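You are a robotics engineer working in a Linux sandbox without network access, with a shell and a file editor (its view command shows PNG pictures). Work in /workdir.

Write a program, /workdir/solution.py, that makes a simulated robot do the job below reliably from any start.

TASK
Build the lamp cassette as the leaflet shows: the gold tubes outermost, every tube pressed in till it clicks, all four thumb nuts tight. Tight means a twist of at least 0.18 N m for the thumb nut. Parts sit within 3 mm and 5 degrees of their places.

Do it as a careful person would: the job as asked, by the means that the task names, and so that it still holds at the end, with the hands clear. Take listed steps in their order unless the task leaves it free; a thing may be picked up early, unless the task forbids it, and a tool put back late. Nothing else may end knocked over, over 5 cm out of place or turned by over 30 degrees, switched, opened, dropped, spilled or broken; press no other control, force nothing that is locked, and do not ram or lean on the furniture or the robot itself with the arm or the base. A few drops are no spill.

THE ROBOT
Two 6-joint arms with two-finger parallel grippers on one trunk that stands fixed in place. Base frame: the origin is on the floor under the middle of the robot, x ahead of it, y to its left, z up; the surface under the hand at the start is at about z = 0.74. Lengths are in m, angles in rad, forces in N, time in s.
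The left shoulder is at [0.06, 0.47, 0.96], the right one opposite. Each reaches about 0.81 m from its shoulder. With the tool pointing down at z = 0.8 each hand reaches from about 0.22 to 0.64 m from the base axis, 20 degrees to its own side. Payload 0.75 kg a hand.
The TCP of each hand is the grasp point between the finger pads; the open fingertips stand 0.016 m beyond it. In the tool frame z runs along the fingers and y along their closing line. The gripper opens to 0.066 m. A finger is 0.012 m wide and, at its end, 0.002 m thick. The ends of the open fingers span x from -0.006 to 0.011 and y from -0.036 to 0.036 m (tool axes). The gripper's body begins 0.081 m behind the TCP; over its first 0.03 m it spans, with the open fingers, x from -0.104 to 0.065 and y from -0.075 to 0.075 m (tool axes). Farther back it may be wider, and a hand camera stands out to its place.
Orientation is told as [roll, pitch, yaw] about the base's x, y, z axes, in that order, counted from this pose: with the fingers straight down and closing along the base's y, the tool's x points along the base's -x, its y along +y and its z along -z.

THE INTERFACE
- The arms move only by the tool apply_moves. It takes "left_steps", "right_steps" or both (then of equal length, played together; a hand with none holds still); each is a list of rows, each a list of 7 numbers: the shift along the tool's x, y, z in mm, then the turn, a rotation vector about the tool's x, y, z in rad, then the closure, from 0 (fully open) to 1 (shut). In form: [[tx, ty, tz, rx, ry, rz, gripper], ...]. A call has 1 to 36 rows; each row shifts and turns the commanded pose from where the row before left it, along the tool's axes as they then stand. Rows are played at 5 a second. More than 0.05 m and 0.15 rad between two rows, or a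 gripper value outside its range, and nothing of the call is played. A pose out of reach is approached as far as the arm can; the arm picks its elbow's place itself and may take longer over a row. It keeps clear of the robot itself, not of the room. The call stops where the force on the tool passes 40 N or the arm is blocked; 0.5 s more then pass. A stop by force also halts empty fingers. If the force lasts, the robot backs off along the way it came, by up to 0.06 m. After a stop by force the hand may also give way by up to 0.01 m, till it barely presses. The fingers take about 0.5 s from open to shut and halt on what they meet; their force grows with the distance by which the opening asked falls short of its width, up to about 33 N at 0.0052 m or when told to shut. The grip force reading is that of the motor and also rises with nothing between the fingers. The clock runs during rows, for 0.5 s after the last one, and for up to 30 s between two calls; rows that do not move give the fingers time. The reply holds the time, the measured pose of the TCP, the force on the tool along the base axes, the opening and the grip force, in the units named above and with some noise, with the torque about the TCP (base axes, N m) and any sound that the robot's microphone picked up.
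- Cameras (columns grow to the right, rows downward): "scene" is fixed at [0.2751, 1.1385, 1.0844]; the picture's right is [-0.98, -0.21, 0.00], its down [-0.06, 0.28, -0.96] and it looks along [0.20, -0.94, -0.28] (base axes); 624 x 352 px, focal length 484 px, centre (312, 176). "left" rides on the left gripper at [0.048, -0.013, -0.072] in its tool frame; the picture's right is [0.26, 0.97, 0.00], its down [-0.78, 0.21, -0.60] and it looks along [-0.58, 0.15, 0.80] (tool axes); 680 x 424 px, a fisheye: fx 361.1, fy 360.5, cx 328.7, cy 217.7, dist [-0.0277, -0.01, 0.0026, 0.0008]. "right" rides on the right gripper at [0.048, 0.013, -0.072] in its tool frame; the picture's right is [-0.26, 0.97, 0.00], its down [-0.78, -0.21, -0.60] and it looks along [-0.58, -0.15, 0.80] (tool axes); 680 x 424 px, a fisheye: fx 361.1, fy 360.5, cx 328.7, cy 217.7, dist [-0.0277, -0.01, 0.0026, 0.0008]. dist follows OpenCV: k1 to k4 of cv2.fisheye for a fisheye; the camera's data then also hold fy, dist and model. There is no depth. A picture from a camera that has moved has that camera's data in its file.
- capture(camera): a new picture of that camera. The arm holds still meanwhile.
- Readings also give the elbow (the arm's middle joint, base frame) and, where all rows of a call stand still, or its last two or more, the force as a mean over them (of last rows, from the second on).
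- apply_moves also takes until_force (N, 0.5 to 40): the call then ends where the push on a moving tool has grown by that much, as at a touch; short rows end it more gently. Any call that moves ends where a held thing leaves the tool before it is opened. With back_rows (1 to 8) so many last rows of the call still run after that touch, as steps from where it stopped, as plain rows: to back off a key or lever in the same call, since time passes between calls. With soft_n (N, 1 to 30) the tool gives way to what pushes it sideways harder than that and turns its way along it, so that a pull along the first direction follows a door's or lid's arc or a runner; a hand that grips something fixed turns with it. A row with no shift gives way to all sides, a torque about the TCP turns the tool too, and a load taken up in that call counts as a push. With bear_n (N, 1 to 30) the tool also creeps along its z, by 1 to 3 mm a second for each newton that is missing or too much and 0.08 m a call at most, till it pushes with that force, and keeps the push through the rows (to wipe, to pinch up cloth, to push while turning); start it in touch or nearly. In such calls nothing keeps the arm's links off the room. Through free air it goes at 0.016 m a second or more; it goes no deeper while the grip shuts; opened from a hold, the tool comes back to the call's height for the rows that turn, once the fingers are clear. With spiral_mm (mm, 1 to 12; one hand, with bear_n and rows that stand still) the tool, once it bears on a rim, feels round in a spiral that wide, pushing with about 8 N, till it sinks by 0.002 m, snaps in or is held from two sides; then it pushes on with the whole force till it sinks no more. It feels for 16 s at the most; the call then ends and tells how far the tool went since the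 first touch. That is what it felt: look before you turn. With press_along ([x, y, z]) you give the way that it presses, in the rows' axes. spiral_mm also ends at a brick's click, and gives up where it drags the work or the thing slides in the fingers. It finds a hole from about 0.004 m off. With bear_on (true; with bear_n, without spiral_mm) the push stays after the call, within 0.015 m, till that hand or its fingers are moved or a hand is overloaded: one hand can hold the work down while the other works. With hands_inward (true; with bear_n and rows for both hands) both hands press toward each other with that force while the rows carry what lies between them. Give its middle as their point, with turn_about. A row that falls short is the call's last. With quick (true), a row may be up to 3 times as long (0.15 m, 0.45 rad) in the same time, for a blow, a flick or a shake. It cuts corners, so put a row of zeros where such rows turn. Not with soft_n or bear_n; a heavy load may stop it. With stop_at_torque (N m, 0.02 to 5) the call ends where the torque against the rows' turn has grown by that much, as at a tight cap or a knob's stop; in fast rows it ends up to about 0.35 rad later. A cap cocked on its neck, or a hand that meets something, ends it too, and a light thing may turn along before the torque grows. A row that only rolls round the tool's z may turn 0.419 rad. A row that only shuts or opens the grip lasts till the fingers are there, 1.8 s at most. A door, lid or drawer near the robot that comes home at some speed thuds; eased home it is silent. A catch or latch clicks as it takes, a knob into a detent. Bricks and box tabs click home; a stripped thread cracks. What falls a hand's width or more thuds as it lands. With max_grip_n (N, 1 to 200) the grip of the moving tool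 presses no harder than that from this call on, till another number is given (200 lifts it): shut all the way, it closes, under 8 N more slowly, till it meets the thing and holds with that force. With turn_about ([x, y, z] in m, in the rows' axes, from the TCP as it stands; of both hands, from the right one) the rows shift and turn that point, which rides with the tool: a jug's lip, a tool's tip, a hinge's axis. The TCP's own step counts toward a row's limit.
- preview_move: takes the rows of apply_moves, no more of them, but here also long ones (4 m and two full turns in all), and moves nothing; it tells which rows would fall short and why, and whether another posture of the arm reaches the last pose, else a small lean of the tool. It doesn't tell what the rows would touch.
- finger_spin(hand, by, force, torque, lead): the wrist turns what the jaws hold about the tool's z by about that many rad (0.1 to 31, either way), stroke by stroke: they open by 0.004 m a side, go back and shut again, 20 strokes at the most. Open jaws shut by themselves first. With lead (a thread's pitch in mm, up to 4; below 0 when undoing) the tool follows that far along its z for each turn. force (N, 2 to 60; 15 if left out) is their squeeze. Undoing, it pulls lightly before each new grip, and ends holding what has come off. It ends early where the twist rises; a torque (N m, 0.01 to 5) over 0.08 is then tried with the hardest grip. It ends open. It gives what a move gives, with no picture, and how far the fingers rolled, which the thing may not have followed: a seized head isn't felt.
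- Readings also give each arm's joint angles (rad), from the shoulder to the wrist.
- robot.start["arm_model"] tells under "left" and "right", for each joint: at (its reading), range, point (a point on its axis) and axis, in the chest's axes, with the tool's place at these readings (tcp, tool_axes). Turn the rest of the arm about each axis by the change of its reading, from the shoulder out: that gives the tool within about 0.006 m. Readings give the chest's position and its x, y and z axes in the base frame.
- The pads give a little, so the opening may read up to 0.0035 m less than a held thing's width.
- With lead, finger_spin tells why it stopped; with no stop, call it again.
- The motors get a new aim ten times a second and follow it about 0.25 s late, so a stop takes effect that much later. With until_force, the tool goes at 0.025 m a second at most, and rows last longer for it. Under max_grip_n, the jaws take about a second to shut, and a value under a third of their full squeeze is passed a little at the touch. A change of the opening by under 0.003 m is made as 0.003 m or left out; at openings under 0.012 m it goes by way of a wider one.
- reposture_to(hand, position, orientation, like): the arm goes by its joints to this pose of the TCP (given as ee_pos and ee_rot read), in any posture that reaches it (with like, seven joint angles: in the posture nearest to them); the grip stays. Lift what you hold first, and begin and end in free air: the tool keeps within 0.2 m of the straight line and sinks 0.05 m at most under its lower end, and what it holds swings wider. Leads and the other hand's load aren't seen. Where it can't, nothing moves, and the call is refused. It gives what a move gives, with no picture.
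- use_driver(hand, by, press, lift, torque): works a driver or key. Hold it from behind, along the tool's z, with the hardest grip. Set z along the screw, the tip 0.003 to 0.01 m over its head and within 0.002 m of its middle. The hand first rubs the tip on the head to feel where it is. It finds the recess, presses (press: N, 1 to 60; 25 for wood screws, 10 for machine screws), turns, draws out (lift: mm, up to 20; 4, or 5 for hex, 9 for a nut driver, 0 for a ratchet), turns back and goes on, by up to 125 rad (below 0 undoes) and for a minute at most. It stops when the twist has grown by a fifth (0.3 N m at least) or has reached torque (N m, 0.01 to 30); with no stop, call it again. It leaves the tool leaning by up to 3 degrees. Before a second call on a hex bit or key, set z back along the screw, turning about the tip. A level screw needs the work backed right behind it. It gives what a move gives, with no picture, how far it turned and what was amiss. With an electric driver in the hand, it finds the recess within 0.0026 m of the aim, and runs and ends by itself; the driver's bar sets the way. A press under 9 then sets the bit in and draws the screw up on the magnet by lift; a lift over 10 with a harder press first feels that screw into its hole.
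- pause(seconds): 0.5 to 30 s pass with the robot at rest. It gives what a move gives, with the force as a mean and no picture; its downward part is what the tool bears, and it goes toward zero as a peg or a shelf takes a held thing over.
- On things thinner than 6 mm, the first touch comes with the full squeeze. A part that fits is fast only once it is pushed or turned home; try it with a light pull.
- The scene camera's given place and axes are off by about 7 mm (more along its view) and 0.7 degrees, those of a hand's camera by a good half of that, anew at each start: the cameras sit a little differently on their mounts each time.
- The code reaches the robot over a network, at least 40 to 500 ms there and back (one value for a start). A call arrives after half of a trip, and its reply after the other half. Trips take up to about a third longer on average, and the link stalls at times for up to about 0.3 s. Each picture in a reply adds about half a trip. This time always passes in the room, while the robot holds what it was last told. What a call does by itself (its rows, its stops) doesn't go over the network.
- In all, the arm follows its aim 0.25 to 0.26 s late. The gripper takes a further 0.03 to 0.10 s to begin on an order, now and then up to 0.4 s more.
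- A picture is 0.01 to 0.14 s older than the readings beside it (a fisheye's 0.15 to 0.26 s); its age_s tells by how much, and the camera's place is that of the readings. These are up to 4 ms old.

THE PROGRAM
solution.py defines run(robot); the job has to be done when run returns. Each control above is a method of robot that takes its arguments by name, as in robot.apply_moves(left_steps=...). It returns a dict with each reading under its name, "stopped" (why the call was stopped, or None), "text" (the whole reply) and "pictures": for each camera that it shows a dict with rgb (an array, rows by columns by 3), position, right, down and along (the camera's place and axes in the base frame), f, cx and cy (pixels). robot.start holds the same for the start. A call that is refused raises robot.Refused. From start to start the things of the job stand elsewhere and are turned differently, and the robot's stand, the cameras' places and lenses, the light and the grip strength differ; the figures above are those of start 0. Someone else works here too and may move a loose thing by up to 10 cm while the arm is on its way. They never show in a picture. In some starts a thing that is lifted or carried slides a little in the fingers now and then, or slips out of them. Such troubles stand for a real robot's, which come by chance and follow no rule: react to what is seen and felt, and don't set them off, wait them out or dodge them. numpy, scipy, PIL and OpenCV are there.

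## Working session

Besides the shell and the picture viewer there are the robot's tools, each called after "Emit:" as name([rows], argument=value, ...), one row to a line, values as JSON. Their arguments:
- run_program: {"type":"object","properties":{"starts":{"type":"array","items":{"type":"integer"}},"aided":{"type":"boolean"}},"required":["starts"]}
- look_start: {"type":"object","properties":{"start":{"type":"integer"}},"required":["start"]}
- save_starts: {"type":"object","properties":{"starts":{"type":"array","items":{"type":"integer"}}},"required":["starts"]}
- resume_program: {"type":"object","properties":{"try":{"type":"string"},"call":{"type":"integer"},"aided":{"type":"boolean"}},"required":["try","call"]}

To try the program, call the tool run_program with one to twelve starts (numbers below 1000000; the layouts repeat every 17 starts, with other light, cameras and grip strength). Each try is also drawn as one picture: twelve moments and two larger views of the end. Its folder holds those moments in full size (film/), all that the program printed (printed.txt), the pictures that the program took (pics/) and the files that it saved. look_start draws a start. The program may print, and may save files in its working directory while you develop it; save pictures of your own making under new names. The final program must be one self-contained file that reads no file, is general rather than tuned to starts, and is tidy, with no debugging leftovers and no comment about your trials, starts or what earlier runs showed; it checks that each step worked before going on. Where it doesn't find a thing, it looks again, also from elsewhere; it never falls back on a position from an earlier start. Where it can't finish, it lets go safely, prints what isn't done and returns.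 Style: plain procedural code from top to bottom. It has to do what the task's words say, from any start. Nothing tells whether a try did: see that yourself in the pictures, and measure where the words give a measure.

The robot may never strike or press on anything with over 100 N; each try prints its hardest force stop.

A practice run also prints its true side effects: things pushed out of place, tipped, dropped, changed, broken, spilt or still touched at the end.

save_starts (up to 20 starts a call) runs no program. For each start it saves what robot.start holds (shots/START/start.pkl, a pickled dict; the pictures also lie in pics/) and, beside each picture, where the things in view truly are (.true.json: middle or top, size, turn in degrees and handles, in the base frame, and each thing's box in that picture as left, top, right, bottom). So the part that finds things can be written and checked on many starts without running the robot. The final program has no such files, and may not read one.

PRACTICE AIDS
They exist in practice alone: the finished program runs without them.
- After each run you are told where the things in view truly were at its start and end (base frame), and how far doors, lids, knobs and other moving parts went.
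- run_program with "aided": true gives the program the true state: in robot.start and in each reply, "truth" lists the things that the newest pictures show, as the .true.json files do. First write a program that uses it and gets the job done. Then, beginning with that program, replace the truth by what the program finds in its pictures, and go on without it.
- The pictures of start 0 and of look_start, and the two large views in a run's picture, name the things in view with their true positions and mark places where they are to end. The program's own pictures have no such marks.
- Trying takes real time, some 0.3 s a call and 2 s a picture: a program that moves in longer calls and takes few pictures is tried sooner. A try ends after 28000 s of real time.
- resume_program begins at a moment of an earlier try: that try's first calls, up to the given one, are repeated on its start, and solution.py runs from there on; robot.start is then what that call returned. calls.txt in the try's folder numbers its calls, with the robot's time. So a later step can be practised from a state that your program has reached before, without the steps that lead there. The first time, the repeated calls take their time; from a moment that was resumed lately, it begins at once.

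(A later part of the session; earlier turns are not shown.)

```bash
cd /workdir && cat src/f_motion.py src/g_survey.py src/h_plan.py
```

```text
# ---------------------------------------------------------------- moving the arms

SESSION = {}
OPENING = 0.066
STIFFNESS = np.array([250.0, 240.0, 260.0, 80.0, 80.0, 80.0])
CRUISE = TABLE + 0.125


def reach_of(arm, q):
    return np.hypot(*wrist_of(arm, linkage(arm, q)[0])[:2])


def lags(arm, q):
    """By how much each joint's reading exceeds its aim while it is falling, and while it is rising."""
    return arm["lags"] + np.array([[2.8, 6 + 75 * reach_of(arm, q), 9, 3, 2.5, 2], [-2, 2, -7, -2, -4, -2]]) * 1e-3


def note(reply):
    SESSION["reply"] = reply
    SESSION["heard"] += reply["text"]
    for hand, arm in ARMS.items():
        arm.update(width=reply[hand + "_grip_width"], q=joints_for(arm, read_pose(reply, hand)))
    return reply


def rows_between(arm, start, end, pace):
    """Rows that take the commanded pose straight through joint space, at a share of the greatest speed."""
    count = max(1, int(np.abs(end - start).max() / 0.3))
    while True:
        poses = [linkage(arm, q)[0] for q in np.linspace(start, end, count + 1)]
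        steps = [inverse(a) @ b for a, b in zip(poses, poses[1:])]
        rows = np.array([np.r_[step[:3, 3] / MM, turn_of(step), arm["grip"]] for step in steps])
        excess = max(np.linalg.norm(rows[:, :3], axis=1).max() / 48 / pace, np.linalg.norm(rows[:, 3:6], axis=1).max() / 0.145)
        if excess <= 1:
            return rows.tolist()
        count = max(count + 1, int(count * excess))


def play(arm, aims, rest=0, pace=1.0, **options):
    """Commands the joint aims one after the other, then some rows that stand still. False if it was cut short."""
    rows = []
    for aim in aims:
        rows += rows_between(arm, arm["aim"], aim, pace)
        arm["aim"] = np.array(aim)
    rows += [[0.0] * 6 + [arm["grip"]]] * rest
    for start in range(0, len(rows), 36):
        reply = note(SESSION["robot"].apply_moves(**{arm["name"] + "_steps": rows[start:start + 36]}, **options))
        if reply["stopped"] or "out of reach" in reply["text"]:
            arm["aim"] = arm["q"]
            return False
    return True


def aims_along(arm, goals):
    """Aims that lead the joints through the goals: each stretch first takes up the play that friction leaves."""
    aims, start, lag = [], arm["q"], arm["q"] - arm["aim"]
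    for goal in goals:
        falling, rising = lags(arm, goal)
        way = np.sign(goal - start) * (np.abs(goal - start) > 0.0012)
        wanted = np.where(way > 0, rising, np.where(way < 0, falling, np.clip(lag, rising + 0.001, falling - 0.001)))
        if np.abs(wanted - lag).max() > 0.012 and np.abs(goal - start).max() > 0.008:
            aims.append(start - (0.8 * wanted + 0.2 * lag))
        start, lag = goal, wanted
        aims.append(goal - lag)
    return aims


def follow(arm, goals, pace=1.0, **options):
    """Takes the joints to these readings in turn."""
    return play(arm, aims_along(arm, goals), 1, pace, **options)


def readings_for(arm, tool):
    """The joint readings at which the tool truly stands in this pose, or as near as a slightly bent arm gets."""
    q = joints_for(arm, frame(-FILTER["x"][arm["stand"]]) @ tool)
    q -= joint_errors(arm, q) @ FILTER["x"]
    return q + max(arm["kink"] + 0.3 - q[2], 0) * np.array([0, -0.5, 1, 0, -0.5, 0])


def tool_at(place, yaw=0.0, lean=0.0):
    """The tool pointing down, turned by yaw, its fingers leaning away from its camera by lean."""
    return frame(place, rot_z(yaw) @ rot_y(-lean) @ DOWN)


def raised(pose, height):
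    return frame([0, 0, height]) @ pose


def line_to(arm, tool):
    """Joint readings along the straight way to a pose, in stretches that shorten towards the end."""
    start = pose_of(arm)
    shift, spin = tool[:3, 3] - start[:3, 3], turn_of(inverse(start) @ tool)
    length = np.linalg.norm(shift) + 0.1 * np.linalg.norm(spin)
    rests = np.r_[np.arange(12 * MM, length - 8 * MM, 25 * MM)[::-1], 0] / max(length, MM)
    return [readings_for(arm, frame(tool[:3, 3] - rest * shift, tool[:3, :3] @ turn(-rest * spin))) for rest in rests]


def glide(arm, tool, pace=0.4, **options):
    return follow(arm, line_to(arm, tool), pace, **options)


def run_up(arm, goal, height):
    """The joints' way down to the goal from straight above it. Each joint turns, and always the same way round."""
    tool, points, axes = linkage(arm, goal)
    speeds = np.cross(axes, tool[:3, 3] - points).T
    way = np.array([5, 0, 18, 0, 0, 10]) * 1e-3
    way[[1, 3, 4]] = np.linalg.solve(speeds[:, [1, 3, 4]], [0, 0, -height] - speeds @ way)
    return way


def swing(arm, aim):
    """Takes the joints' aims to these angles, more finely than rows can."""
    pose, like = linkage(arm, aim)[0], np.zeros(7)
    like[JOINTS] = aim * arm["signs"]
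    angles = Rotation.from_matrix(pose[:3, :3] @ DOWN).as_euler("xyz")
    try:
        reply = note(SESSION["robot"].reposture_to(hand=arm["name"], position=pose[:3, 3].tolist(),
                                                   orientation=angles.tolist(), like=like.tolist()))
    except SESSION["robot"].Refused:
        return play(arm, [aim], 1, 0.3)
    arm["aim"] = arm["q"] if reply["stopped"] else aim
    return not reply["stopped"]


def arrive(arm, tool, before=(), height=0.02):
    """Comes down to a pose by the joints, always with the same run-up, so that friction leaves each the same lag."""
    goal = readings_for(arm, tool)
    lag = arm["arrival"] + np.array([-2.6, 22 * reach_of(arm, goal) - 7, -5, 3, 6, -2.5]) * 1e-3
    if not (follow(arm, list(before) + [goal - run_up(arm, goal, height)]) and swing(arm, goal - lag)):
        return False
    if pose_of(arm)[2, 3] < tool[2, 3] + 3 * MM:
        arm["arrival"] = np.clip(arm["arrival"] + 0.6 * np.clip(arm["q"] - goal, -0.008, 0.008), -0.012, 0.012)
    return True


def miss(arm, tool):
    """How far the tool is from a pose: sideways, with some weight for height and turn."""
    here = pose_of(arm)
    return np.linalg.norm(np.r_[(here - tool)[:3, 3] * [1, 1, 0.4], 0.04 * turn_of(inverse(tool) @ here)])


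def settle(arm, tool, within=0.7 * MM):
    for _ in range(4):
        if miss(arm, tool) < within:
            break
        if not arrive(arm, tool):
            return False
    return miss(arm, tool) < within + 1.5 * MM


def way_across(arm, start, end):
    """Joint readings between two postures: the hand turns about the vertical, and draws in towards the robot for it."""
    (origin, near, _), (goal, far, _) = linkage(arm, start), linkage(arm, end)
    spin = (end - start) @ [1, 0, 0, 0, 0, -1]
    rest = turn_of((rot_z(spin) @ origin[:3, :3]).T @ goal[:3, :3])
    length = np.linalg.norm(far[3] - near[3]) + 0.2 * abs(spin)
    bow = np.clip(min(near[3, 0], far[3, 0]) - 0.32, 0, 0.2 * length)
    goals = []
    for share in np.linspace(0, 1, 2 + int(length / 0.08))[1:-1]:
        axes = rot_z(share * spin) @ origin[:3, :3] @ turn(share * rest)
        wrist = near[3] + share * (far[3] - near[3]) - [bow * np.sin(np.pi * share), 0, 0]
        goals.append(joints_for(arm, frame(wrist + arm["hand"] * axes[:, 2], axes)))
    return goals + [end]


def way_to(arm, tool):
    """Joint readings that lead up to a safe height and across to above a pose."""
    here = pose_of(arm)
    goals = line_to(arm, raised(here, CRUISE - here[2, 3]))[1:] if here[2, 3] < CRUISE - 0.02 else []
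    return goals + way_across(arm, ([arm["q"]] + goals)[-1], readings_for(arm, raised(tool, max(CRUISE - tool[2, 3], 0))))


def travel(arm, tool):
    return arrive(arm, tool, way_to(arm, raised(tool, 0.02)))


def sink(arm, depth, give=2.5 * MM):
    """Goes on straight down from an arrival in small steps, till the tool stays behind by as much as give."""
    command, top, done = linkage(arm, arm["aim"])[0], pose_of(arm)[2, 3], 0
    while done < depth + give:
        done += 1.5 * MM if done < 4 * MM else 2.5 * MM
        if not swing(arm, joints_for(arm, raised(command, -done))) or pose_of(arm)[2, 3] - (top - done) > give:
            break


def bearing_aim(arm, force):
    """The change of the aims that makes the tool push with this force."""
    tool, points, axes = linkage(arm, arm["q"])
    return np.cross(axes, tool[:3, 3] - points) @ force / STIFFNESS


def closure(width):
    return float(np.clip(1 - width / OPENING, 0, 1))


def set_opening(arm, width, **options):
    arm["grip"] = closure(width)
    return play(arm, [], 1, **options)


def roll(arm, angle, **options):
    """Turns the last joint alone. False if it was cut short."""
    count = int(abs(angle) / 0.41) + 1
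    rows = [[0, 0, 0, 0, 0, angle / count, arm["grip"]]] * count
    reply = note(SESSION["robot"].apply_moves(**{arm["name"] + "_steps": rows}, **options))
    arm["aim"] = arm["q"] if reply["stopped"] else arm["aim"] + [0, 0, 0, 0, 0, angle]
    return not reply["stopped"]


def look(arm):
    note(SESSION["robot"].pause(seconds=0.5))
    return make_view(arm, SESSION["robot"].capture(camera=arm["name"])["pictures"][arm["name"]])


# ---------------------------------------------------------------- looking round

BEARINGS = np.array([25, 5, -15, -33, -50, -66]) * DEG
ROUNDS = ((0.24, 0.34), (0.36, 0.30), (0.45, 0.2), (0.2, 0.24))


def side_of(arm):
    return np.sign(arm["shoulder"][1])


def other_arm(arm):
    return ARMS[HANDS[arm["name"] == "left"]]


def outlook(arm, bearing, radius, height):
    """A pose for looking at the bench; the bearing from the shoulder counts outwards."""
    yaw = bearing * side_of(arm)
    place = arm["shoulder"][:2] + radius * np.array([np.cos(yaw), np.sin(yaw)])
    return tool_at([*place, TABLE + height], yaw, -10 * DEG)


def park(arm):
    tool = outlook(arm, 0, 0.24, 0.28)
    for _ in range(3):
        if np.linalg.norm((pose_of(arm) - tool)[:3, 3]) > 0.05:
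            follow(arm, way_to(arm, tool))


def look_out(arm, tool):
    """Takes a picture from this pose and finds in it whatever lies on the table."""
    park(other_arm(arm))
    arm["grip"] = 0.0
    follow(arm, way_to(arm, tool))
    view = look(arm)
    for thing in named("housing", "cradle", "guard", "cover", "nut", "ruby", "gold"):
        if thing["parent"] is None and is_known(thing) and share_shown(view, thing, pose_of(thing)) > 0.5:
            locate(view, thing)
    absent = set()
    for thing in named("housing", "cradle", "guard", "cover", "nut", "ruby", "gold"):
        if thing["base"] is None and thing["name"] not in absent and not locate(view, thing):
            absent.add(thing["name"])
    return view


def survey():
    """Finds the parts, and maps where the table is bare."""
    views = []
    for radius, height in ROUNDS:
        views += [look_out(ARMS[hand], outlook(ARMS[hand], bearing, radius, height)) for hand in HANDS for bearing in BEARINGS]
        if all(is_known(thing) for thing in THINGS):
            break
    SESSION["bare"] = False
    for view in views:
        view["arm"]["q"] = view["q"]
        SESSION["bare"] |= bare_table(view)
    note(SESSION["reply"])


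def look_towards(place):
    """Looks at a place on the bench with the free hand that is nearer to it."""
    arm = min(ARMS.values(), key=lambda arm: np.linalg.norm(place - arm["shoulder"]) + (arm["load"] is not None))
    way = (place - arm["shoulder"])[:2]
    radius = np.clip(np.linalg.norm(way) - 0.15, 0.22, 0.45)
    return look_out(arm, outlook(arm, np.arctan2(way[1], way[0]) * side_of(arm), radius, 0.28))


def search(thing):
    """Looks for a lost thing, first where it was last seen and then all over the bench."""
    if not is_known(thing) and "last seen" in thing:
        look_towards(thing["last seen"])
    for radius, height in ROUNDS:
        for arm in ARMS.values():
            for bearing in BEARINGS:
                if not is_known(thing) and arm["load"] is None:
                    look_out(arm, outlook(arm, bearing, radius, height))
    if not is_known(thing):
        raise RuntimeError("the %s is nowhere to be seen" % thing["name"])


def spot(view, thing):
    """Fits a thing, and first what it lies on, to a picture; what isn't there is forgotten."""
    root = root_of(thing)
    loosen(root, (1, 1, 0), (0, 0, 0.3 if root["period"] else 0))
    if not locate(view, root):
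        forget(root)
    elif root is not thing and not refit(view, [thing]):
        forget(thing)
    return is_known(thing)


# ---------------------------------------------------------------- choosing grips and where the housing should stand

# For each part: the middle of its grip (mm), and for each way to take it the hand's yaw, the width (mm) and a penalty.
GRIPS = dict(ruby=((0, 0, 0), [(0, 11.4, 0)]), gold=((0, 0, 0), [(0, 11.4, 0)]), nut=((0, 0, 12.5), [(0, 25, 0)]),
             guard=((0, 0, 14), [(0, 11, 0), (90, 38.6, 0.5)]),
             cover=((8, 0, 12.5), [(180, 52, 0), (0, 52, 1.5), (90, 16, 10), (-90, 16, 10)]))
TUBES = ("ruby", "gold")
HOPELESS = 60
HAND_BODY = np.array([(x, y, -73) for x in np.linspace(-110, 70, 13) for y in np.linspace(-80, 80, 11)]) * MM
CAMERA_BODY = np.array([(x, y, z) for x in np.linspace(-26, 26, 5) for y in np.linspace(-26, 26, 5) for z in (-25, 4)]) * MM


def opening_for(thing, width):
    return width + (9.5 if thing["name"] in TUBES else 14) * MM


def grip_at(middle, yaw, lean=0.0):
    """The tool's pose with the middle of the pads' ends on this point."""
    return tool_at(middle, yaw, lean) @ frame([0, 0, -FINGERTIP / 2 * MM])


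def strain(arm, tool):
    """How awkward a pose is: near full stretch, the robot's trunk, the end of a joint's range or a straight wrist."""
    q = readings_for(arm, tool)
    span = max(np.linalg.norm(wrist_of(arm, pose)) for pose in (tool, linkage(arm, q)[0]))
    to_trunk = tool[0, 3] - 0.1 * tool[0, 2] - 0.03 * abs(tool[0, 1]) - 0.185
    to_stop = np.minimum(q - arm["limits"][:, 0], arm["limits"][:, 1] - q).min()
    excess = [(span - 0.55) / 0.0175, (span - 0.585) / 0.002, (0.025 - to_trunk) / 0.005, (0.35 - to_stop) / 0.04,
              (0.7 - q[4]) / 0.12]
    return (np.maximum(excess, 0) ** 2).sum() + (q[5] / 2.6) ** 4


def crowding(arm, tool, opening, spared):
    """A penalty for how near the hand comes to the table and to other things than the one it is after."""
    fingers = [finger["shape"]["point"][::3] + [0, finger["side"] * opening / 2, 0] for finger in arm["fingers"]]
    points = carry(tool, np.vstack(fingers + [HAND_BODY, carry(arm["mount"], CAMERA_BODY)]))
    gap = points[:, 2].min() - TABLE
    for thing in THINGS:
        if thing is not spared and is_known(thing):
            local, model = carry(inverse(pose_of(thing)), points), thing["shape"]
            local = local[((local > model["low"] - 4 * MM) & (local < model["high"] + 4 * MM)).all(1)]
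            if len(local):
                gap = min(gap, *[(local @ body["normals"].T - body["levels"]).max(1).min() for body in model["solids"]])
    return (max(3 * MM - gap, 0) / (0.6 * MM)) ** 2


def best_turn(arm, thing, pose, grip, width):
    """Of the turns that leave a thing the same, the one that suits this grip best: cost and turn."""
    rolls = np.arange(-30, 31, 10) * DEG if thing["name"] in TUBES else [0]
    turns = [frame(axes=rot_z(yaw) @ turn([angle, 0, 0])) for yaw in np.arange(0, 6.28, thing["period"] or 15 * DEG) for angle in rolls]
    tools = [pose @ turned @ grip for turned in turns]
    costs = np.array([strain(arm, tool) + (tool[2, 1] / 0.12) ** 2 for tool in tools])
    best = (np.inf, turns[costs.argmin()])
    for k in np.argsort(costs):
        if costs[k] < min(best[0], HOPELESS):
            cost = costs[k] + crowding(arm, tools[k], opening_for(thing, width), thing)
            best = min(best, (cost, turns[k]), key=first)
    return best


def grips_on(arm, thing):
    """The ways in which an arm can pick a thing up: cost, the tool's pose in the thing's frame, and width."""
    middle, ways = GRIPS[thing["name"]]
    grips = []
    for yaw, width, penalty in ways:
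        for lean in range(-20, 41, 5):
            grip = grip_at(np.multiply(middle, MM), yaw * DEG, lean * DEG)
            cost, turned = best_turn(arm, thing, pose_of(thing), grip, width * MM)
            grips.append((cost + penalty + (lean / 15) ** 2, turned @ grip, width * MM))
    return sorted([grip for grip in grips if grip[0] < HOPELESS], key=first)


def best_grip(arm, thing, grips, goal):
    """The grip that is best both for picking a thing up and for putting it into the goal's pose."""
    best = (np.inf, None, None)
    for cost, grip, width in grips:
        if cost < best[0]:
            best = min(best, (cost + best_turn(arm, thing, goal, grip, width)[0], grip, width), key=first)
    return best


def housing_axis(towards):
    """That way along the housing's own axes which is nearest to a direction of the base."""
    axes = np.vstack([np.eye(3)[:2], -np.eye(3)[:2]])
    return axes[(axes @ pose_of(the("housing"))[:3, :3].T @ towards).argmax()]


def in_the_way(shift):
    """The things on the table that the housing would meet on a shift along one of its axes."""
    housing = the("housing")
    way, size = unit(shift), housing["shape"]["high"]
    across = np.cross(way, [0, 0, 1])
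    found = []
    for thing in THINGS:
        if thing is not housing and thing["parent"] is None and is_known(thing):
            points = carry(seen_from(housing, thing), thing["shape"]["point"])
            ahead = points @ way - np.abs(way) @ size
            beside = np.abs(points @ across) - np.abs(across) @ size
            if ((ahead > 0) & (ahead < np.linalg.norm(shift) + 10 * MM) & (beside < (12 if thing["name"] == "nut" else 4) * MM)).any():
                found.append(thing)
    return found


def near_edge():
    """The x of the table's edge in front of the robot."""
    bare = SESSION["bare"][:, np.abs(bench_grid(MAP_CELL)[0, :, 1]) < 0.5]
    return BENCH[0, 0] + MAP_CELL * np.argmax(bare.mean(1) > 0.3)


def with_best_shift(arm, plan_for, spared=None):
    """The best plan for an arm, if need be with the housing pushed towards its side: that plan and the shift."""
    housing, way = the("housing"), housing_axis([0, side_of(arm), 0])
    best, base = plan_for() + (None,), housing["base"]
    for distance in np.arange(0.03, 0.3, 0.015):
        penalty = 8 + distance / 0.03
        if penalty > best[0] or any(thing is not spared for thing in in_the_way(distance * way)):
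            break
        housing["base"] = base @ frame(distance * way)
        if pose_of(housing)[0, 3] > near_edge() + 0.07:
            cost, *plan = plan_for()
            best = min(best, (cost + penalty, *plan, distance * way), key=first)
        housing["base"] = base
    return best


def free_place(arm, thing):
    """A pose for a thing on the bare table within easy reach, clear of other things and of the housing's ways."""
    grid, free = bench_grid(MAP_CELL)[..., :2], SESSION["bare"].astype(np.uint8)
    for other in THINGS:
        if other is not thing and other["parent"] is None and is_known(other):
            points = carry(pose_of(other), other["shape"]["point"])[:, :2]
            if other["name"] == "housing":
                points = np.vstack([points, points - [0.3, 0]])
            cv2.fillConvexPoly(free, cv2.convexHull(np.int32((points - BENCH[0]) / MAP_CELL)[:, ::-1]), 0)
    room = cv2.distanceTransform(free, cv2.DIST_L2, 3) * MAP_CELL - np.linalg.norm(thing["shape"]["high"][:2])
    reach = np.linalg.norm(grid - arm["shoulder"][:2], axis=2)
    awkward = np.maximum(reach - 0.5, 0) + np.maximum(0.25 - grid[..., 0], 0)
    merit = np.minimum(room, 0.035) - awkward - 0.02 * np.linalg.norm(grid - pose_of(thing)[:2, 3], axis=2)
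    return lying(thing, grid.reshape(-1, 2)[merit.argmax()], heading(pose_of(thing)))
```

```bash
cd /workdir && cat src/i_handle.py src/y_parts.py src/z_job.py
```

```text
# ---------------------------------------------------------------- taking and placing

# For each part: how far above its seat it can first catch on something, and how far above it comes to rest (mm).
CATCH = dict(ruby=(5, 0), gold=(5, 0), guard=(8.3, 0), cover=(STUD_HEIGHT, 0), nut=(STUD_HEIGHT - PLATE, 6.2))
# How much play a part has in its seat, along its own axes (mm).
PLAY = dict(ruby=(1, 0.2, 0.1), gold=(1, 0.2, 0.1), guard=(0.8, 1, 0.2), cover=(0.3, 0.3, 0.1), nut=(0.2, 0.2, 0.5))


def still_holds(arm):
    """Whether the fingers are still apart by the load's width; a load that is gone is forgotten."""
    if arm["load"] is not None and abs(arm["width"] - arm["held width"]) > 4 * MM:
        forget(arm["load"])
        arm["load"] = None
    return arm["load"] is not None


def check_hold(view):
    """Fits the held thing to a picture, since it may have slid in the fingers."""
    arm = view["arm"]
    if still_holds(arm):
        loosen(arm["load"], (0.15, 0.05, 0.15), (0.1, 0.3, 0.1), pose_of(arm))
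        refit_or_moved(view, arm["load"], (3, 0.2, 3), (1, 6, 1), pose_of(arm))
    return still_holds(arm)


def take(arm, thing, grip, width):
    """Picks a thing up. False if it wasn't where it was expected, or isn't in the hand afterwards."""
    park(other_arm(arm))
    arm["grip"], planned = closure(opening_for(thing, width)), pose_of(thing) @ grip
    travel(arm, raised(planned, 0.07))
    for height in (0.028, 0):
        view = look(arm)
        fit_fingers(view)
        if not spot(view, thing):
            return False
        tool = pose_of(thing) @ grip
        if np.linalg.norm((tool - planned)[:3, 3]) > 0.02 or np.linalg.norm(turn_of(inverse(tool) @ planned)) > 8 * DEG:
            return False
        if not settle(arm, raised(tool, height), 1.5 * MM if height else 0.8 * MM):
            return False
    off = seen_from(arm, thing) @ grip
    set_opening(arm, 0)
    if abs(arm["width"] - width) > 4 * MM:
        set_opening(arm, opening_for(thing, width))
        loosen(thing, (5, 5, 0), (0, 0, 3 if thing["period"] else 0))
        return False
    put(thing, arm, frame(off[:3, 3] * [1, 0, 1], rot_y(turn_of(off)[1])) @ inverse(grip))
    loosen(thing, (0.8, 0.3, 0.8), (0.7, 1, 0.7), pose_of(arm))
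    arm.update({"load": thing, "held width": arm["width"]})
    glide(arm, raised(pose_of(arm), 0.05))
    return check_hold(look(arm))


def tool_for(arm, pose):
    """The tool's pose that gives the held thing this pose."""
    return pose @ inverse(seen_from(arm, arm["load"]))


def let_go(arm):
    """Opens the fingers round a thing that rests, and lifts the hand off it."""
    set_opening(arm, opening_for(arm["load"], arm["held width"]))
    arm["load"] = None
    glide(arm, raised(pose_of(arm), 0.045))


def set_down(arm):
    """Puts what the hand holds onto a free place on the table."""
    thing = arm["load"]
    park(other_arm(arm))
    for _ in range(3):
        goal = free_place(arm, thing)
        goal = goal @ best_turn(arm, thing, goal, seen_from(thing, arm), arm["held width"])[1]
        arrived = travel(arm, raised(tool_for(arm, goal), 5 * MM))
        if not check_hold(look(arm)):
            return
        if arrived:
            break
    sink(arm, 12 * MM)
    if still_holds(arm):
        let_go(arm)
        put(thing, None, goal, (4, 4, 0.2), (0.05, 0.05, 3 if thing["period"] else 0))
        spot(look(arm), thing)


def inspect_seat(arm, holder):
    """Fits the held thing and the place where it is to go to a new picture."""
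    view = look(arm)
    if not (check_hold(view) and spot(view, root_of(holder))):
        return False
    if holder["parent"] is not None:
        refit(view, family(holder), 0.35)
    return True


def clicked():
    heard = SESSION["heard"]
    return max(heard.rfind("snap"), heard.rfind("click")) > heard.rfind("pop")


def press_home(arm):
    """Pushes the held tube down ever harder, till it has clicked."""
    aim = arm["aim"]
    for force in (8, 12, 16, 20, 24, 28):
        if clicked() or not play(arm, [aim + bearing_aim(arm, -force * UP)], 2, 0.3):
            break
    play(arm, [aim], 1, 0.3)
    return clicked()


def insert(arm, holder, seat, spacing):
    """Brings the held thing down onto its seat; where it catches, it tries again a little to the side."""
    thing = arm["load"]
    catch, rest = np.array(CATCH[thing["name"]]) * MM

    def is_low():
        return (seen_from(holder, thing) - seat)[2, 3] < rest + 3.5 * MM

    for _ in range(2):
        tool = tool_for(arm, raised(pose_of(holder) @ seat, catch + 7 * MM))
        if not (clicked() or settle(arm, tool, 1.5 * MM) and inspect_seat(arm, holder)):
            return False
    for attempt, angle in enumerate(RANDOM.uniform(0, 6.3) + 2.4 * np.arange(7)):
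        if clicked():
            break
        aside = frame(spacing * np.sqrt(attempt) * np.array([np.cos(angle), np.sin(angle), 0]))
        arrive(arm, tool_for(arm, raised(pose_of(holder) @ seat @ aside, catch + 0.7 * MM)))
        sink(arm, catch - rest + 3 * MM)
        if not still_holds(arm):
            return False
        if is_low() and not clicked():
            return inspect_seat(arm, holder) and is_low()
    return clicked()


def sits(view, thing):
    """Whether a picture shows a part in the seat where it was let go."""
    if not spot(view, root_of(thing)):
        return False
    memory, points = remember(), thing["shape"]["point"]
    if not refit_or_moved(view, thing, (3, 3, 3), (2, 2, 2 if thing["period"] else 0)):
        forget(thing)
        return False
    if np.abs(carry(inverse(thing["base"]) @ seen_from(thing["parent"], thing), points) - points).max() > 3.5 * MM:
        return False
    recall(memory)
    refit(view, [thing])
    return True


def place(arm, holder, seat, spacing):
    """Puts the held thing into its seat, lets go and checks that it sits there."""
    thing = arm["load"]
    catch, rest = np.array(CATCH[thing["name"]]) * MM
    seat = seat @ best_turn(arm, thing, pose_of(holder) @ seat, seen_from(thing, arm), arm["held width"])[1]
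    park(other_arm(arm))
    loosen(the("housing"), (2, 2, 0.1), (0.02, 0.02, 0.5))
    if holder["parent"] is not None:
        put(holder, holder["parent"], holder["base"], (0.6, 0.6, 0.3), (0, 0, 0.3))
    aside = np.eye(4)
    if thing["name"] == "cover":
        aside[0, 3] = -12 * MM if seen_from(thing, arm)[0, 0] > 0 else 36 * MM
    for height in (45 * MM, 28 * MM):
        tool = tool_for(arm, raised(pose_of(holder) @ seat @ aside, catch + height))
        (travel if miss(arm, tool) > 0.02 else arrive)(arm, tool)
        if not inspect_seat(arm, holder):
            return False
    SESSION["heard"] = ""
    if not (insert(arm, holder, seat, spacing) and (thing["name"] not in TUBES or press_home(arm))):
        return False
    let_go(arm)
    put(thing, holder, raised(seat, rest), PLAY[thing["name"]], (0, 0, 0.2 if thing["period"] else 0))
    thing["home"] = sits(look(arm), thing)
    return thing["home"]


# ---------------------------------------------------------------- moving the housing

SWEEP = 0.085
DRAG = 15.0


def sweep(arm, start, shift, lean, flip):
    """Tool poses that take the fingertips along a level line by the waist and the wrist.
    The elbow stands still, since its friction would add to the force reading and use up the limit."""
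    size, ahead = arm["hand"] + FINGERTIP * MM, unit(shift)
    middle = ahead * np.sin(lean) - UP * np.cos(lean)
    wrist = start + shift / 2 - size * middle - arm["shoulder"]
    tools = []
    for tips in np.linspace(start, start + shift, 8):
        pointing = middle
        for _ in range(4):
            excess = np.linalg.norm(tips - size * pointing - arm["shoulder"]) - np.linalg.norm(wrist)
            pointing = unit(pointing + unit(wrist) * excess / size)
        closing = flip * unit(np.cross(ahead, pointing))
        tools.append(frame(tips - FINGERTIP * MM * pointing, np.c_[np.cross(closing, pointing), closing, pointing]))
    return tools


def shove(arm, shift, from_inside=False):
    """Slides the housing along one of its axes with the tips of the open fingers: behind it, or inside its leading wall.
    The joints' aims allow for the drag, so that the soft arm pushes level and doesn't pin the housing down."""
    housing, way = the("housing"), unit(shift)
    goal = carry(pose_of(housing), shift)
    if from_inside:
        wall, top = (97, COVER_SEAT) if way[0] else (109, GUARD_SEAT)
        touch = (way * (wall - 6) + (top - 14) * UP) * MM
    else:
        touch = -way * (np.abs(way) @ housing["shape"]["high"] + 6 * MM) + 28 * MM * UP

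    def distance():
        return carry(inverse(pose_of(housing)), goal) @ way

    def stroke(style):
        pose = pose_of(housing)
        return sweep(arm, carry(pose, touch), pose[:3, :3] @ way * np.clip(distance() + 4 * MM, MM, SWEEP), *style)

    def effort(style):
        tools = stroke(style)
        return strain(arm, tools[0]) + strain(arm, tools[-1]) + crowding(arm, tools[0], OPENING, housing) - style[0] / (4 * DEG)

    park(other_arm(arm))
    for _ in range(6):
        if distance() < 10 * MM:
            break
        style = min([(lean * DEG, flip) for lean in (5, 10, 15, 20, 25) for flip in (1, -1)], key=effort)
        arm["grip"] = closure(0.063)
        travel(arm, raised(stroke(style)[0], 0.05))
        if not spot(look(arm), housing):
            break
        pose, tools = pose_of(housing), stroke(style)
        ahead = pose[:3, :3] @ way
        back = frame(-10 * MM * ahead)
        if distance() < 10 * MM or miss(arm, raised(tools[0], 0.05)) > 0.02:
            continue
        if arrive(arm, back @ tools[0]) and glide(arm, tools[0], 0.15):
            lead = arm["aim"] - arm["q"] + bearing_aim(arm, DRAG * ahead + 2 * UP) * [1, 0, 0, 1, 1, 1]
            play(arm, [readings_for(arm, tool) + lead for tool in tools[1:]], 1, 0.12)
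            moved = (carry(seen_from(housing, arm), FINGERTIP * MM * UP) - touch) @ way
            put(housing, None, pose @ frame(way * max(moved - 2 * MM, 0)), (5, 5, 0.2), (0.05, 0.05, 2))
            glide(arm, back @ pose_of(arm))
    look_towards(goal)


# ---------------------------------------------------------------- tightening

STROKE = 2.7
TIGHT = 0.18


def stance(arm, nut):
    """The tool upright round a nut, with its last joint at the start of a stroke."""
    middle = carry(pose_of(nut), [0, 0, 14.5 * MM])
    return grip_at(middle, readings_for(arm, grip_at(middle, 0))[5] + STROKE)


def twist_reading(arm):
    return -np.dot(SESSION["reply"][arm["name"] + "_torque"], pose_of(arm)[:3, 2])


def twists_on(arm, count):
    """Turns on in small steps, and gives the mean reading of the twist."""
    readings = []
    for _ in range(count):
        roll(arm, 0.05)
        readings.append(twist_reading(arm))
    return np.mean(readings)


def is_down(nut):
    return seen_from(nut["parent"], nut)[2, 3] < (PLATE + 4) * MM


def tighten(arm, nut):
    """Screws a nut down stroke by stroke, then twists it slowly till the measured twist is well over the mark."""
    park(other_arm(arm))
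    arm["grip"], snug, best = closure(0.038), False, 0
    travel(arm, raised(stance(arm, nut), 0.03))
    loosen(the("housing"), (2, 2, 0.1), (0.02, 0.02, 0.5))
    view = look(arm)
    fit_fingers(view)
    if not spot(view, nut):
        return False
    for _ in range(16):
        arrive(arm, stance(arm, nut))
        loosen(nut, (0.2, 0.2, 1), (0, 0, 0))
        if not spot(look(arm), nut):
            return False
        if not settle(arm, stance(arm, nut), 1.5 * MM):
            continue
        snug = snug and is_down(nut)
        friction = twists_on(arm, 5) if snug else 0
        set_opening(arm, 0)
        if snug:
            for _ in range(6):
                best = max(best, twists_on(arm, 3) - friction)
                if best > TIGHT + 0.1:
                    break
        if best < TIGHT + 0.04:
            snug = not roll(arm, STROKE - arm["aim"][5], stop_at_torque=0.12)
        set_opening(arm, 0.038)
        if best > TIGHT + 0.04:
            break
        roll(arm, -STROKE - arm["aim"][5])
    glide(arm, raised(pose_of(arm), 0.03))
    return best > TIGHT + 0.04
# ---------------------------------------------------------------- the job

def slot(number, height):
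    return frame(np.array([0, (number - 2.5) * PITCH, height]) * MM)


def set_up(robot):
    SESSION.update(robot=robot, reply=robot.start, heard="")
    FILTER.update(x=np.zeros(0), P=np.zeros((0, 0)))
    THINGS.clear()
    for hand in HANDS:
        set_up_arm(robot.start, hand)
        fit_fingers(make_view(ARMS[hand], robot.start["pictures"][hand]), 7)
    housing, cradle = new_thing("housing", housing_shape(), 24), new_thing("cradle", cradle_shape(), 16)
    new_thing("guard", guard_shape(), 4)
    for yaw in (0, np.pi):
        new_thing("cover", cover_shape(), 3, 2 * np.pi)
        seat = frame(axes=rot_z(yaw)) @ frame(np.array([STUD_X - HOLE_X, 0, COVER_SEAT]) * MM)
        put(new_thing("studs", studs_shape()), housing, seat)
    for _ in range(4):
        new_thing("nut", nut_shape(), 13, 0)
    for number in range(6):
        put(new_thing("tube", tube_shape("tube"), 8), cradle, slot(number, TUBE_IN_CRADLE), (1, 0.3, 0.2), (0, 0.1, 0.2))


def bring_housing_near():
    """Draws the housing to where the hands reach all of it; nuts that lie in its way are put aside first."""
    housing, arm = the("housing"), ARMS["left"]
    for _ in range(10):
        search(housing)
        surplus = pose_of(housing)[0, 3] - max(near_edge() + 0.105, 0.36)
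        if -0.02 < surplus < 0.015:
            return
        shift = housing_axis([-surplus, 0, 0]) * abs(surplus)
        nuts = [thing for thing in in_the_way(shift) if thing["name"] == "nut"]
        if nuts:
            grips = grips_on(arm, nuts[0])
            if grips and take(arm, nuts[0], *grips[0][1:]):
                set_down(arm)
            search(nuts[0])
            continue
        while in_the_way(shift) and np.linalg.norm(shift) > 0.015:
            shift *= 0.9
        if in_the_way(shift):
            return
        shove(arm, shift, from_inside=True)


def sort_tubes():
    """Tells the ruby tubes from the gold ones."""
    cradle, tubes = the("cradle"), named("tube")
    for attempt in range(4):
        search(cradle)
        view = look_towards(pose_of(cradle)[:3, 3] + RANDOM.normal(0, 0.03 * attempt, 3))
        colours = [colour_of(view, tube) for tube in tubes]
        if colours.count("ruby") == 4 and colours.count("gold") == 2:
            break
    missing = ["ruby"] * (4 - colours.count("ruby")) + ["gold"] * (2 - colours.count("gold"))
    if len(missing) != sum(colour not in TUBES for colour in colours):
        raise RuntimeError("the tubes' colours can't be told apart")
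    for tube, colour in zip(tubes, colours):
        if colour not in TUBES:
            colour = missing.pop()
            forget(tube)
        tube.update(name=colour, shape=tube_shape(colour))


def plan_part(parts, holder, seat):
    """The best choice of one of these parts and of an arm: cost, grip, width, shift of the housing, arm and part."""
    plans = []
    for thing in parts:
        for arm in ARMS.values():
            grips = grips_on(arm, thing)
            if grips:
                plan = with_best_shift(arm, lambda: best_grip(arm, thing, grips, pose_of(holder) @ seat), thing)
                plans.append(plan + (arm, thing))
    return min(plans, key=first, default=(np.inf,))


def deliver(arm, holder, seat):
    """Takes the held part to its seat; the other hand first pushes the housing within reach if need be."""
    def cost():
        return best_turn(arm, arm["load"], pose_of(holder) @ seat, seen_from(arm["load"], arm), arm["held width"])[:1]

    for spacing in np.linspace(0.55, 1.15, 7) * MM:
        search(the("housing"))
        if not still_holds(arm):
            return False
        effort, shift = with_best_shift(arm, cost)
        if effort > HOPELESS:
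            break
        if shift is not None:
            shove(other_arm(arm), shift)
        elif place(arm, holder, seat, spacing):
            return True
    if still_holds(arm):
        set_down(arm)
    return False


def install(name, holder, seat):
    """Fits one part of this kind into a seat; a part that has been touched is the one that it goes on with."""
    parts = [thing for thing in named(name) if not thing["home"]]
    for _ in range(8):
        for thing in [the("housing")] + parts:
            search(root_of(thing))
        cost, *plan = plan_part(parts, holder, seat)
        if cost > HOPELESS:
            raise RuntimeError("a %s part or its seat is out of reach" % name)
        grip, width, _, arm, thing = plan
        parts = [thing]
        if take(arm, thing, grip, width) and deliver(arm, holder, seat):
            return
    raise RuntimeError("a %s part won't go into its seat" % name)


def plan_twist(nut):
    """The arm that is best placed to tighten a nut: cost, shift of the housing and arm."""
    def cost(arm):
        return min(strain(arm, grip_at(pose_of(nut)[:3, 3], yaw)) for yaw in (-np.pi / 2, np.pi / 2)),
    return min((with_best_shift(arm, lambda: cost(arm)) + (arm,) for arm in ARMS.values()), key=first)


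def tighten_nut(nut):
    for _ in range(5):
        search(the("housing"))
        cost, shift, arm = plan_twist(nut)
        if shift is not None:
            shove(other_arm(arm), shift)
        elif cost < HOPELESS and tighten(arm, nut):
            return
    raise RuntimeError("a thumb nut isn't tight")


def build():
    housing = the("housing")
    survey()
    bring_housing_near()
    sort_tubes()
    for number in (1, 2, 3, 4):
        install("ruby", housing, slot(number, TUBE_IN_CLIPS))
    for number in (0, 5):
        install("gold", housing, slot(number, TUBE_IN_CLIPS))
    install("guard", housing, frame([0, 0, GUARD_SEAT * MM]))
    ends = sorted(named("studs"), key=lambda studs: -pose_of(studs)[:2, 3].sum())
    for studs in ends:
        install("cover", studs, np.eye(4))
    for studs in ends:
        for y in (-STUD_Y, STUD_Y):
            install("nut", studs, frame(np.array([HOLE_X, y, PLATE]) * MM))
    for nut in sorted(named("nut"), key=lambda nut: np.linalg.norm(pose_of(nut)[:3, 3] - ARMS["left"]["shoulder"])):
        tighten_nut(nut)


def run(robot):
    set_up(robot)
    try:
        build()
        print("The lamp cassette is built.")
    except RuntimeError as trouble:
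        print("The lamp cassette isn't finished:", trouble)
    for arm in ARMS.values():
        if still_holds(arm):
            set_down(arm)
        park(arm)
```

```bash
cd /workdir && cat dev/p.py dev/ov.py dev/core.py dev/wrap.py dev/trace.py dev/sub.py dev/plan.py build.sh; ls runs | tail -12; ls runs/040_start117 | head -50
```

```text
# p.py run [from] [to] [width]: condensed print of a run's log; only the best fit per thing
import sys,re
run=sys.argv[1];a=int(sys.argv[2]) if len(sys.argv)>2 else 0;b=int(sys.argv[3]) if len(sys.argv)>3 else 1e9;W=int(sys.argv[4]) if len(sys.argv)>4 else 220
n=0;L=[]
for l in open(f'/workdir/runs/{run}/printed.txt'):
    l=l.rstrip();m=re.match(r'\s*[\[<](\d+)',l)
    if m: n=int(m.group(1))
    if not a<=n<=b or 'checkpoint' in l: continue
    if l.startswith('   <'):
        best={}
        for f in l.split('> ',1)[1].split(' | '):
            k,q=f.split()[:2];q=0 if q=='None' else float(q)
            if k not in best or q>best[k][0]: best[k]=(q,f)
        l='  <%d> '%n+'|'.join(v[1] for v in best.values())
    l=re.sub(r'np.float64|array','',l);l=re.sub(r'\[ +','[',re.sub(r'  +',' ',l));print(l[:W])
# ov.py run out idx... : overlay the logged estimates on logged pictures
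exec(open('/workdir/dev/core.py').read())
run,out=sys.argv[1:3];idx=[int(a) for a in sys.argv[3:]]
G=pickle.load(open(f'runs/{run}/log.pkl','rb'));S,a,t=pickle.load(open(f'runs/{run}/snap.pkl','rb'));ims=[];ARMS.update(a)
for i in idx:
    i=max(k for k in S if k<=i);e=G[i];cam=e[2][1]['camera'];arm=ARMS[cam];s=S[i];arm['width']=s['width'][cam];n=len(s['x']);FILTER.update(x=s['x'].copy(),P=np.eye(n)*1e-9)
    v=make_view(arm,e[1]['pictures'][cam]);FILTER['x']=s['x'].copy();THINGS[:]=t
    for th,(n,p) in zip(THINGS,s['T']): th.update(parent=None,base=p);FILTER['x'][th['slot']]=0
    im=canvas(v,float(os.environ.get('SC',1.25)))
    for th in THINGS:
        if os.environ.get('RAW') or th['base'] is None: continue
        try: px,nr,st,sl=expected_edges(v,[th],5)
        except Exception: continue
        if len(px): pl,sc=edge_candidates(v,px,nr,st,4);dots(im,v,px,agreement(pl,sc,np.zeros(len(px)),1.0).max(1))
    im=im[::-1,::-1].copy();cv2.putText(im,str(i),(5,20),0,0.7,(0,255,255),2);ims.append(im)
sheet(ims,min(len(ims),int(os.environ.get('COLS',2))),out,False)
import glob,pickle,sys,os,time
for _f in sorted(glob.glob('/workdir/src/[a-y]_*.py')): exec(compile(open(_f).read(),_f,'exec'))
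np.set_printoptions(precision=2,suppress=True,linewidth=200)
def reset(start):
    ARMS.clear();THINGS.clear();FILTER.update(x=np.zeros(0),P=np.zeros((0,0)))
    for h in HANDS: set_up_arm(start,h)
def pics(run):
    L=pickle.load(open(f'/workdir/runs/{run}/log.pkl','rb'));out=[];last=L[0][1]
    for e in L[1:]:
        r=e[1]
        if 'left_ee_pos' in r: last=r
        for c,p in r.get('pictures',{}).items(): out.append(dict(tag=e[0],cam=c,pic=p,r=last,truth=r.get('truth')))
    return L[0][1],out
def viewof(e):
    a=ARMS[e['cam']];a['width']=e['r'][e['cam']+'_grip_width'];return make_view(a,e['pic'])
def canvas(view,sc=1.5):
    im=(255*(view['rgb'][:,:,::-1]/255.)**0.7).astype(np.uint8)
    return cv2.resize(im,None,fx=sc,fy=sc,interpolation=cv2.INTER_CUBIC)
def dots(im,view,uv,good=None):
    sc=im.shape[1]/view['size'][0]
    for i,p in enumerate(uv): cv2.circle(im,(int((p[0]+.5)*sc*16-8),int((p[1]+.5)*sc*16-8)),13,(0,255,0) if good is None or good[i]>0.4 else (255,0,255),-1,cv2.LINE_AA,4)
    return im
def sheet(ims,cols,out,rot=True):
    ims=[i[::-1,::-1] if rot else i for i in ims]
    while len(ims)%cols: ims.append(ims[0]*0)
    cv2.imwrite(out,np.vstack([np.hstack(ims[i:i+cols]) for i in range(0,len(ims),cols)]))
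def cal(a):
    x=FILTER['x'];return 'off %s sag %s stand %s seat %s %s lens %s'%(x[a['offset']]/DEG,x[a['sag']]/DEG,x[a['stand']]/MM,x[a['seat'][:3]]/MM,x[a['seat'][3:]]/DEG,x[a['lens']]*[1,1,1,1,100])
def load(run,ck):
    global G
    G=pickle.load(open(f'/workdir/runs/{run}/log.pkl','rb'));a,t,f,w=pickle.load(open(f'/workdir/runs/{run}/ck_{ck}.pkl','rb'))
    ARMS.update(a);THINGS[:]=t;FILTER.update(f);SESSION.update(w);SESSION['heard']=''
def at(i):
    note([x[1] for x in G[:i] if 'left_ee_pos' in x[1]][-1]);cam=G[i][2][1]['camera'];return make_view(ARMS[cam],G[i][1]['pictures'][cam])
def six(p): return np.r_[p[:3,3]/MM,turn_of(p)/DEG]
def relsig(arm,th):
    p,s=pose_and_slopes(th);s=s-camera_and_slopes(arm)[1];s=np.vstack([point_slopes(s,p[:3,3])/MM,s[3:]/DEG]);return np.sqrt(np.diag(s@FILTER['P']@s.T))
def calsig(a):
    x=np.sqrt(np.diag(FILTER['P']));return 'off %s sag %s seat %s %s'%(x[a['offset']]/DEG,x[a['sag']]/DEG,x[a['seat'][:3]]/MM,x[a['seat'][3:]]/DEG)
import pickle as _pk,traceback as _tb,time as _tm,os as _os
np.set_printoptions(precision=2,suppress=True,linewidth=200)
LOG=[];FITS=[]
def _extra(r): return [l for l in r['text'].split('\n') if l and not l.startswith(('time','stops so far','left_','right_','chest','left joints allow','right joints allow'))]
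class _Proxy:
    def __init__(s,robot): s.r=robot;s.start=robot.start;s.Refused=robot.Refused;LOG.append(('start',robot.start,None))
    def __getattr__(s,n):
        def f(**k):
            try: r=getattr(s.r,n)(**k)
            except s.Refused as e:
                LOG.append(('refused',{'refused':str(e)},(n,k)));print('   [%d %s] REFUSED'%(len(LOG)-1,n),str(e)[:300]);raise
            LOG.append(('',r,(n,k)))
            if n not in('capture','preview_move') and (_extra(r) or r['stopped']): print('   [%d t=%.0f %s]'%(len(LOG)-1,r['time'],n),(' | '.join(_extra(r)) or r['stopped'])[:260])
            return r
        return f
def say(*a): print('[%d t=%.0f]'%(len(LOG)-1,SESSION['reply']['time']),*a)
def six(p): return np.r_[p[:3,3]/MM,turn_of(p)/DEG]
def cal(a):
    x=FILTER['x'];return 'off %s sag %s stand %s seat %s %s lens %s'%(x[a['offset']]/DEG,x[a['sag']]/DEG,x[a['stand']]/MM,x[a['seat'][:3]]/MM,x[a['seat'][3:]]/DEG,x[a['lens']]*[1,1,1,1,100])
def tag(t): return t['name']+(str([id(o) for o in THINGS].index(id(t))) if 'slot' in t else '')
def true_of(th):
    key={'tube':'tube','studs':'housing'}.get(th['name'],th['name']);p=pose_of(th)[:3,3]
    for e in LOG[::-1]:
        T=[t for t in e[1].get('truth') or [] if key in t['name']]
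        if 'pictures' in e[1] and e[1]['pictures']:
            if not T: return None
            t=min(T,key=lambda t:np.linalg.norm(np.array(t['centre'])-p));return t['centre'],t['yaw'],t['tilt']
def snapshot():
    return dict(x=FILTER['x'].copy(),T=[(t['name'],pose_of(t) if is_known(t) else None) for t in THINGS],width={h:a['width'] for h,a in ARMS.items()})
SNAP={}
_fit=fit
def fit(view,things,*a,**k):
    b=inverse(pose_of(view['arm']))@pose_of(things[0]);q=_fit(view,things,*a,**k);c=inverse(pose_of(view['arm']))@pose_of(things[0])
    FITS.append('%s %s %s'%(tag(things[0]),q and '%.2f'%q,np.round((c-b)[:3,3]/MM,1)));return q
def flush():
    if FITS:
        i=max(k for k,e in enumerate(LOG) if e[1].get('pictures'));print('   <%d>'%i,' | '.join(FITS));FITS.clear();SNAP[i]=snapshot()
_note=note
def note(reply):
    flush();return _note(reply)
def checkpoint(name):
    _pk.dump((ARMS,THINGS,FILTER,{k:v for k,v in SESSION.items() if k not in('robot','reply')}),open('ck_%s.pkl'%name,'wb'));say('checkpoint',name)
def restore(robot,run,name):
    a,t,f,w=_pk.load(open('/workdir/runs/%s/ck_%s.pkl'%(run,name),'rb'))
    ARMS.update(a);THINGS[:]=t;FILTER.update(f);SESSION.update(w);SESSION.update(robot=robot,reply=robot.start,heard='')
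if _os.path.exists('/workdir/dev/trace.py'): exec(open('/workdir/dev/trace.py').read())
_run=run
def run(robot):
    t0=_tm.time()
    try: _run(_Proxy(robot))
    except Exception: print(_tb.format_exc())
    flush();_pk.dump(LOG,open('log.pkl','wb'));_pk.dump((SNAP,ARMS,THINGS),open('snap.pkl','wb'))
    print('calls %d pictures %d real %.0f cpu %.0f'%(len(LOG),sum(bool(e[1].get('pictures')) for e in LOG),_tm.time()-t0,_tm.process_time()))
import json as _json
STEP=[0];RESUME=None
if _os.path.exists('/workdir/dev/resume.json'): RESUME=_json.load(open('/workdir/dev/resume.json'))
def _top(f):
    def g(*a,**k):
        STEP[0]+=1
        if RESUME and STEP[0]<RESUME[1]: return
        flush();checkpoint(str(STEP[0]));say('=====',f.__name__,[x if isinstance(x,str) else tag(x) for x in a if not isinstance(x,np.ndarray)]);return f(*a,**k)
    return g
survey,bring_housing_near,sort_tubes,install,tighten_nut=map(_top,(survey,bring_housing_near,sort_tubes,install,tighten_nut))
_set_up=set_up
def set_up(robot):
    if RESUME: restore(robot,RESUME[0],str(RESUME[1]))
    else: _set_up(robot)
def _after(name,msg):
    f=globals()[name]
    def g(*a,**k):
        r=f(*a,**k);flush()
        try: m=msg(r,*a,**k)
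        except Exception as e: m='trace error %r'%e
        if m: say(name,m)
        return r
    globals()[name]=g
CUR={}
def _err(arm):
    th=arm['load']
    if th is None or 'seat' not in CUR: return ''
    e=inverse(CUR['seat'])@seen_from(CUR['holder'],th)
    if th['period']: e=e@frame(axes=rot_z(-round(heading(e)/th['period'])*th['period']))
    else: e=e@frame(axes=rot_z(-heading(e)))
    return 'err %s'%six(e)
_place=place
def place(arm,holder,seat,sp):
    CUR.update(holder=holder,seat=seat);th=arm['load'];r=_place(arm,holder,seat,sp);flush()
    say('place',tag(th),r,is_known(th) and is_known(holder) and (six(inverse(seat)@seen_from(holder,th))[:5],true_of(th)));CUR.clear();return r
_after('plan_part',lambda r,*a:'cost %.1f'%r[0]+(' %s %s lean %.0f width %.0f shift %s'%(r[4]['name'],tag(r[5]),-np.degrees(np.arcsin(r[1][2,0])),r[2]/MM,r[3]) if len(r)>1 and r[1] is not None else ''))
_after('plan_twist',lambda r,*a:'cost %.1f %s %s'%(r[0],r[1],r[2]['name']))
_after('take',lambda r,arm,th,g,w:'%s %s width %.1f in hand %s'%(tag(th),r,arm['width']/MM,six(seen_from(arm,th)@g) if r else ''))
_after('inspect_seat',lambda r,arm,h:'%s %s'%(r,_err(arm) if r else ''))
_after('shove',lambda r,arm,sh,**k:'%s -> %s true %s'%(sh,is_known(the('housing')) and (pose_of(the('housing'))[:2,3]/MM,heading(pose_of(the('housing')))/DEG),is_known(the('housing')) and true_of(the('housing'))))
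_after('sort_tubes',lambda r:str([t['name'] for t in named('ruby','gold')]))
_after('twists_on',lambda r,arm,n:'%.3f q %.2f'%(r,arm['q'][5]))
_after('tighten',lambda r,arm,n:'%s %s'%(r,is_known(n) and (seen_from(n['parent'],n)[:3,3]/MM,true_of(n))))
_after('forget',lambda r,th:tag(th))
_after('settle',lambda r,arm,tool,*a:'%s miss %.2f'%(r,miss(arm,tool)/MM) if miss(arm,tool)>1.6*MM or not r else '')
_sink=sink;_swing=swing;ZS=[]
def swing(arm,aim):
    r=_swing(arm,aim);ZS.append(pose_of(arm)[:3,3]/MM);return r
def sink(arm,depth,*a,**k):
    e0=_err(arm);ZS.clear();p=pose_of(arm)[:3,3]/MM;_sink(arm,depth,*a,**k)
    say('sink from',e0,'dz',np.round([z[2]-p[2] for z in ZS],1),'dxy',np.round([np.linalg.norm((z-p)[:2]) for z in ZS[:3]],1),'to',_err(arm))
_play=play
def play(arm,aims,rest=0,pace=1.0,**o):
    r=_play(arm,aims,rest,pace,**o)
    if pace==0.12: say('stroke',arm['name'],r,SESSION['reply'][arm['name']+'_ft_force'],'tips z %.1f lean %.0f'%((carry(pose_of(arm),FINGERTIP*MM*UP)[2]-TABLE)/MM,np.degrees(np.arccos(-pose_of(arm)[2,2]))))
    return r
def sub(f,a,b,n=1):
    f='/workdir/'+f;s=open(f).read();assert a in s,(f,a);open(f,'w').write(s.replace(a,b,n if n else -1))
def between(f,a,b,new):
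    f='/workdir/'+f;s=open(f).read();i=s.index(a);j=s.index(b,i+1) if b else len(s);open(f,'w').write(s[:i]+new+s[j:])
# dry run of the planner on the true layouts
exec(open('/workdir/dev/core.py').read());exec(open('/workdir/src/z_job.py').read())
sys.path.insert(0,'dev');import map as M
class R: pass
def shove(arm,shift,from_inside=False):
    H=the('housing');H['base']=H['base']@frame(shift);print('[shove %s %.0f -> %s]'%(arm['name'][0],np.linalg.norm(shift)/MM,pose_of(H)[:2,3]),end=' ')
def take(arm,thing,grip,width):
    put(thing,arm,inverse(grip));arm.update({'load':thing,'held width':width,'width':width});arm['g']=grip;return True
def set_down(arm):
    th=arm['load'];g=free_place(arm,th);put(th,None,g);arm['load']=None;print('[aside %s]'%g[:2,3],end=' ')
def place(arm,holder,seat,sp):
    th=arm['load'];put(th,holder,seat);th['home']=True;arm['load']=None;return True
_pp=plan_part
def plan_part(name,holder,seat):
    p=_pp(name,holder,seat);name=name[0]['name']
    if len(p)>1 and p[1] is not None: print('%s%s:%.0f/%d/%d'%(name[0],p[4]['name'][0].upper(),p[0],round(np.degrees(np.arcsin(p[1][2,0]))*-1),p[2]/MM),end=' ')
    return p
def still_holds(arm): return arm['load'] is not None
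def tighten(arm,nut): print('T%s:%.0f'%(arm['name'][0].upper(),plan_twist(nut)[0]),end=' ');return True
def survey(): pass
def sort_tubes():
    for t,c in zip(named('tube'),['ruby']*4+['gold']*2): t['name']=c
for s in map(int,sys.argv[1:]):
    r=R();r.start=pickle.load(open(f'shots/{s}/start.pkl','rb'));set_up(r);FILTER['x'][:]=0;T=M.things(s);t0=time.time()
    for t in T:
        for th in THINGS:
            if th['base'] is None and th['name'] in t['name']: put(th,None,lying(th,t['centre'],t['yaw']*DEG));break
    edge=min(t['centre'][0] for t in T if 'nut' in t['name'])-0.04;g=bench_grid(MAP_CELL)
    SESSION['bare']=(g[...,0]>edge)&(g[...,1]<0.7)&(g[...,1]>-0.6)
    print(s,end=': ')
    try: build()
    except RuntimeError as e: print('FAIL',e,end='')
    print(' %.0fs'%(time.time()-t0),flush=True)
#!/bin/bash
# build.sh [experiment.py]: development build with logging
cd /workdir
if [ -n "$1" ]; then cat src/[a-y]_*.py x/common.py $1 dev/wrap.py > solution.py; else cat src/[a-z]_*.py dev/wrap.py > solution.py; fi
python3 -m py_compile solution.py
037_start33
038_start26
039_start23
039_start33
040_start103
040_start105
040_start106
040_start112
040_start113
040_start114
040_start116
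040_start117
calls.txt
ck_1.pkl
ck_10.pkl
ck_11.pkl
ck_12.pkl
ck_13.pkl
ck_14.pkl
ck_2.pkl
ck_3.pkl
ck_4.pkl
ck_5.pkl
ck_6.pkl
ck_7.pkl
ck_8.pkl
ck_9.pkl
film
film.png
log.pkl
pics
printed.txt
snap.pkl
solution.py
```

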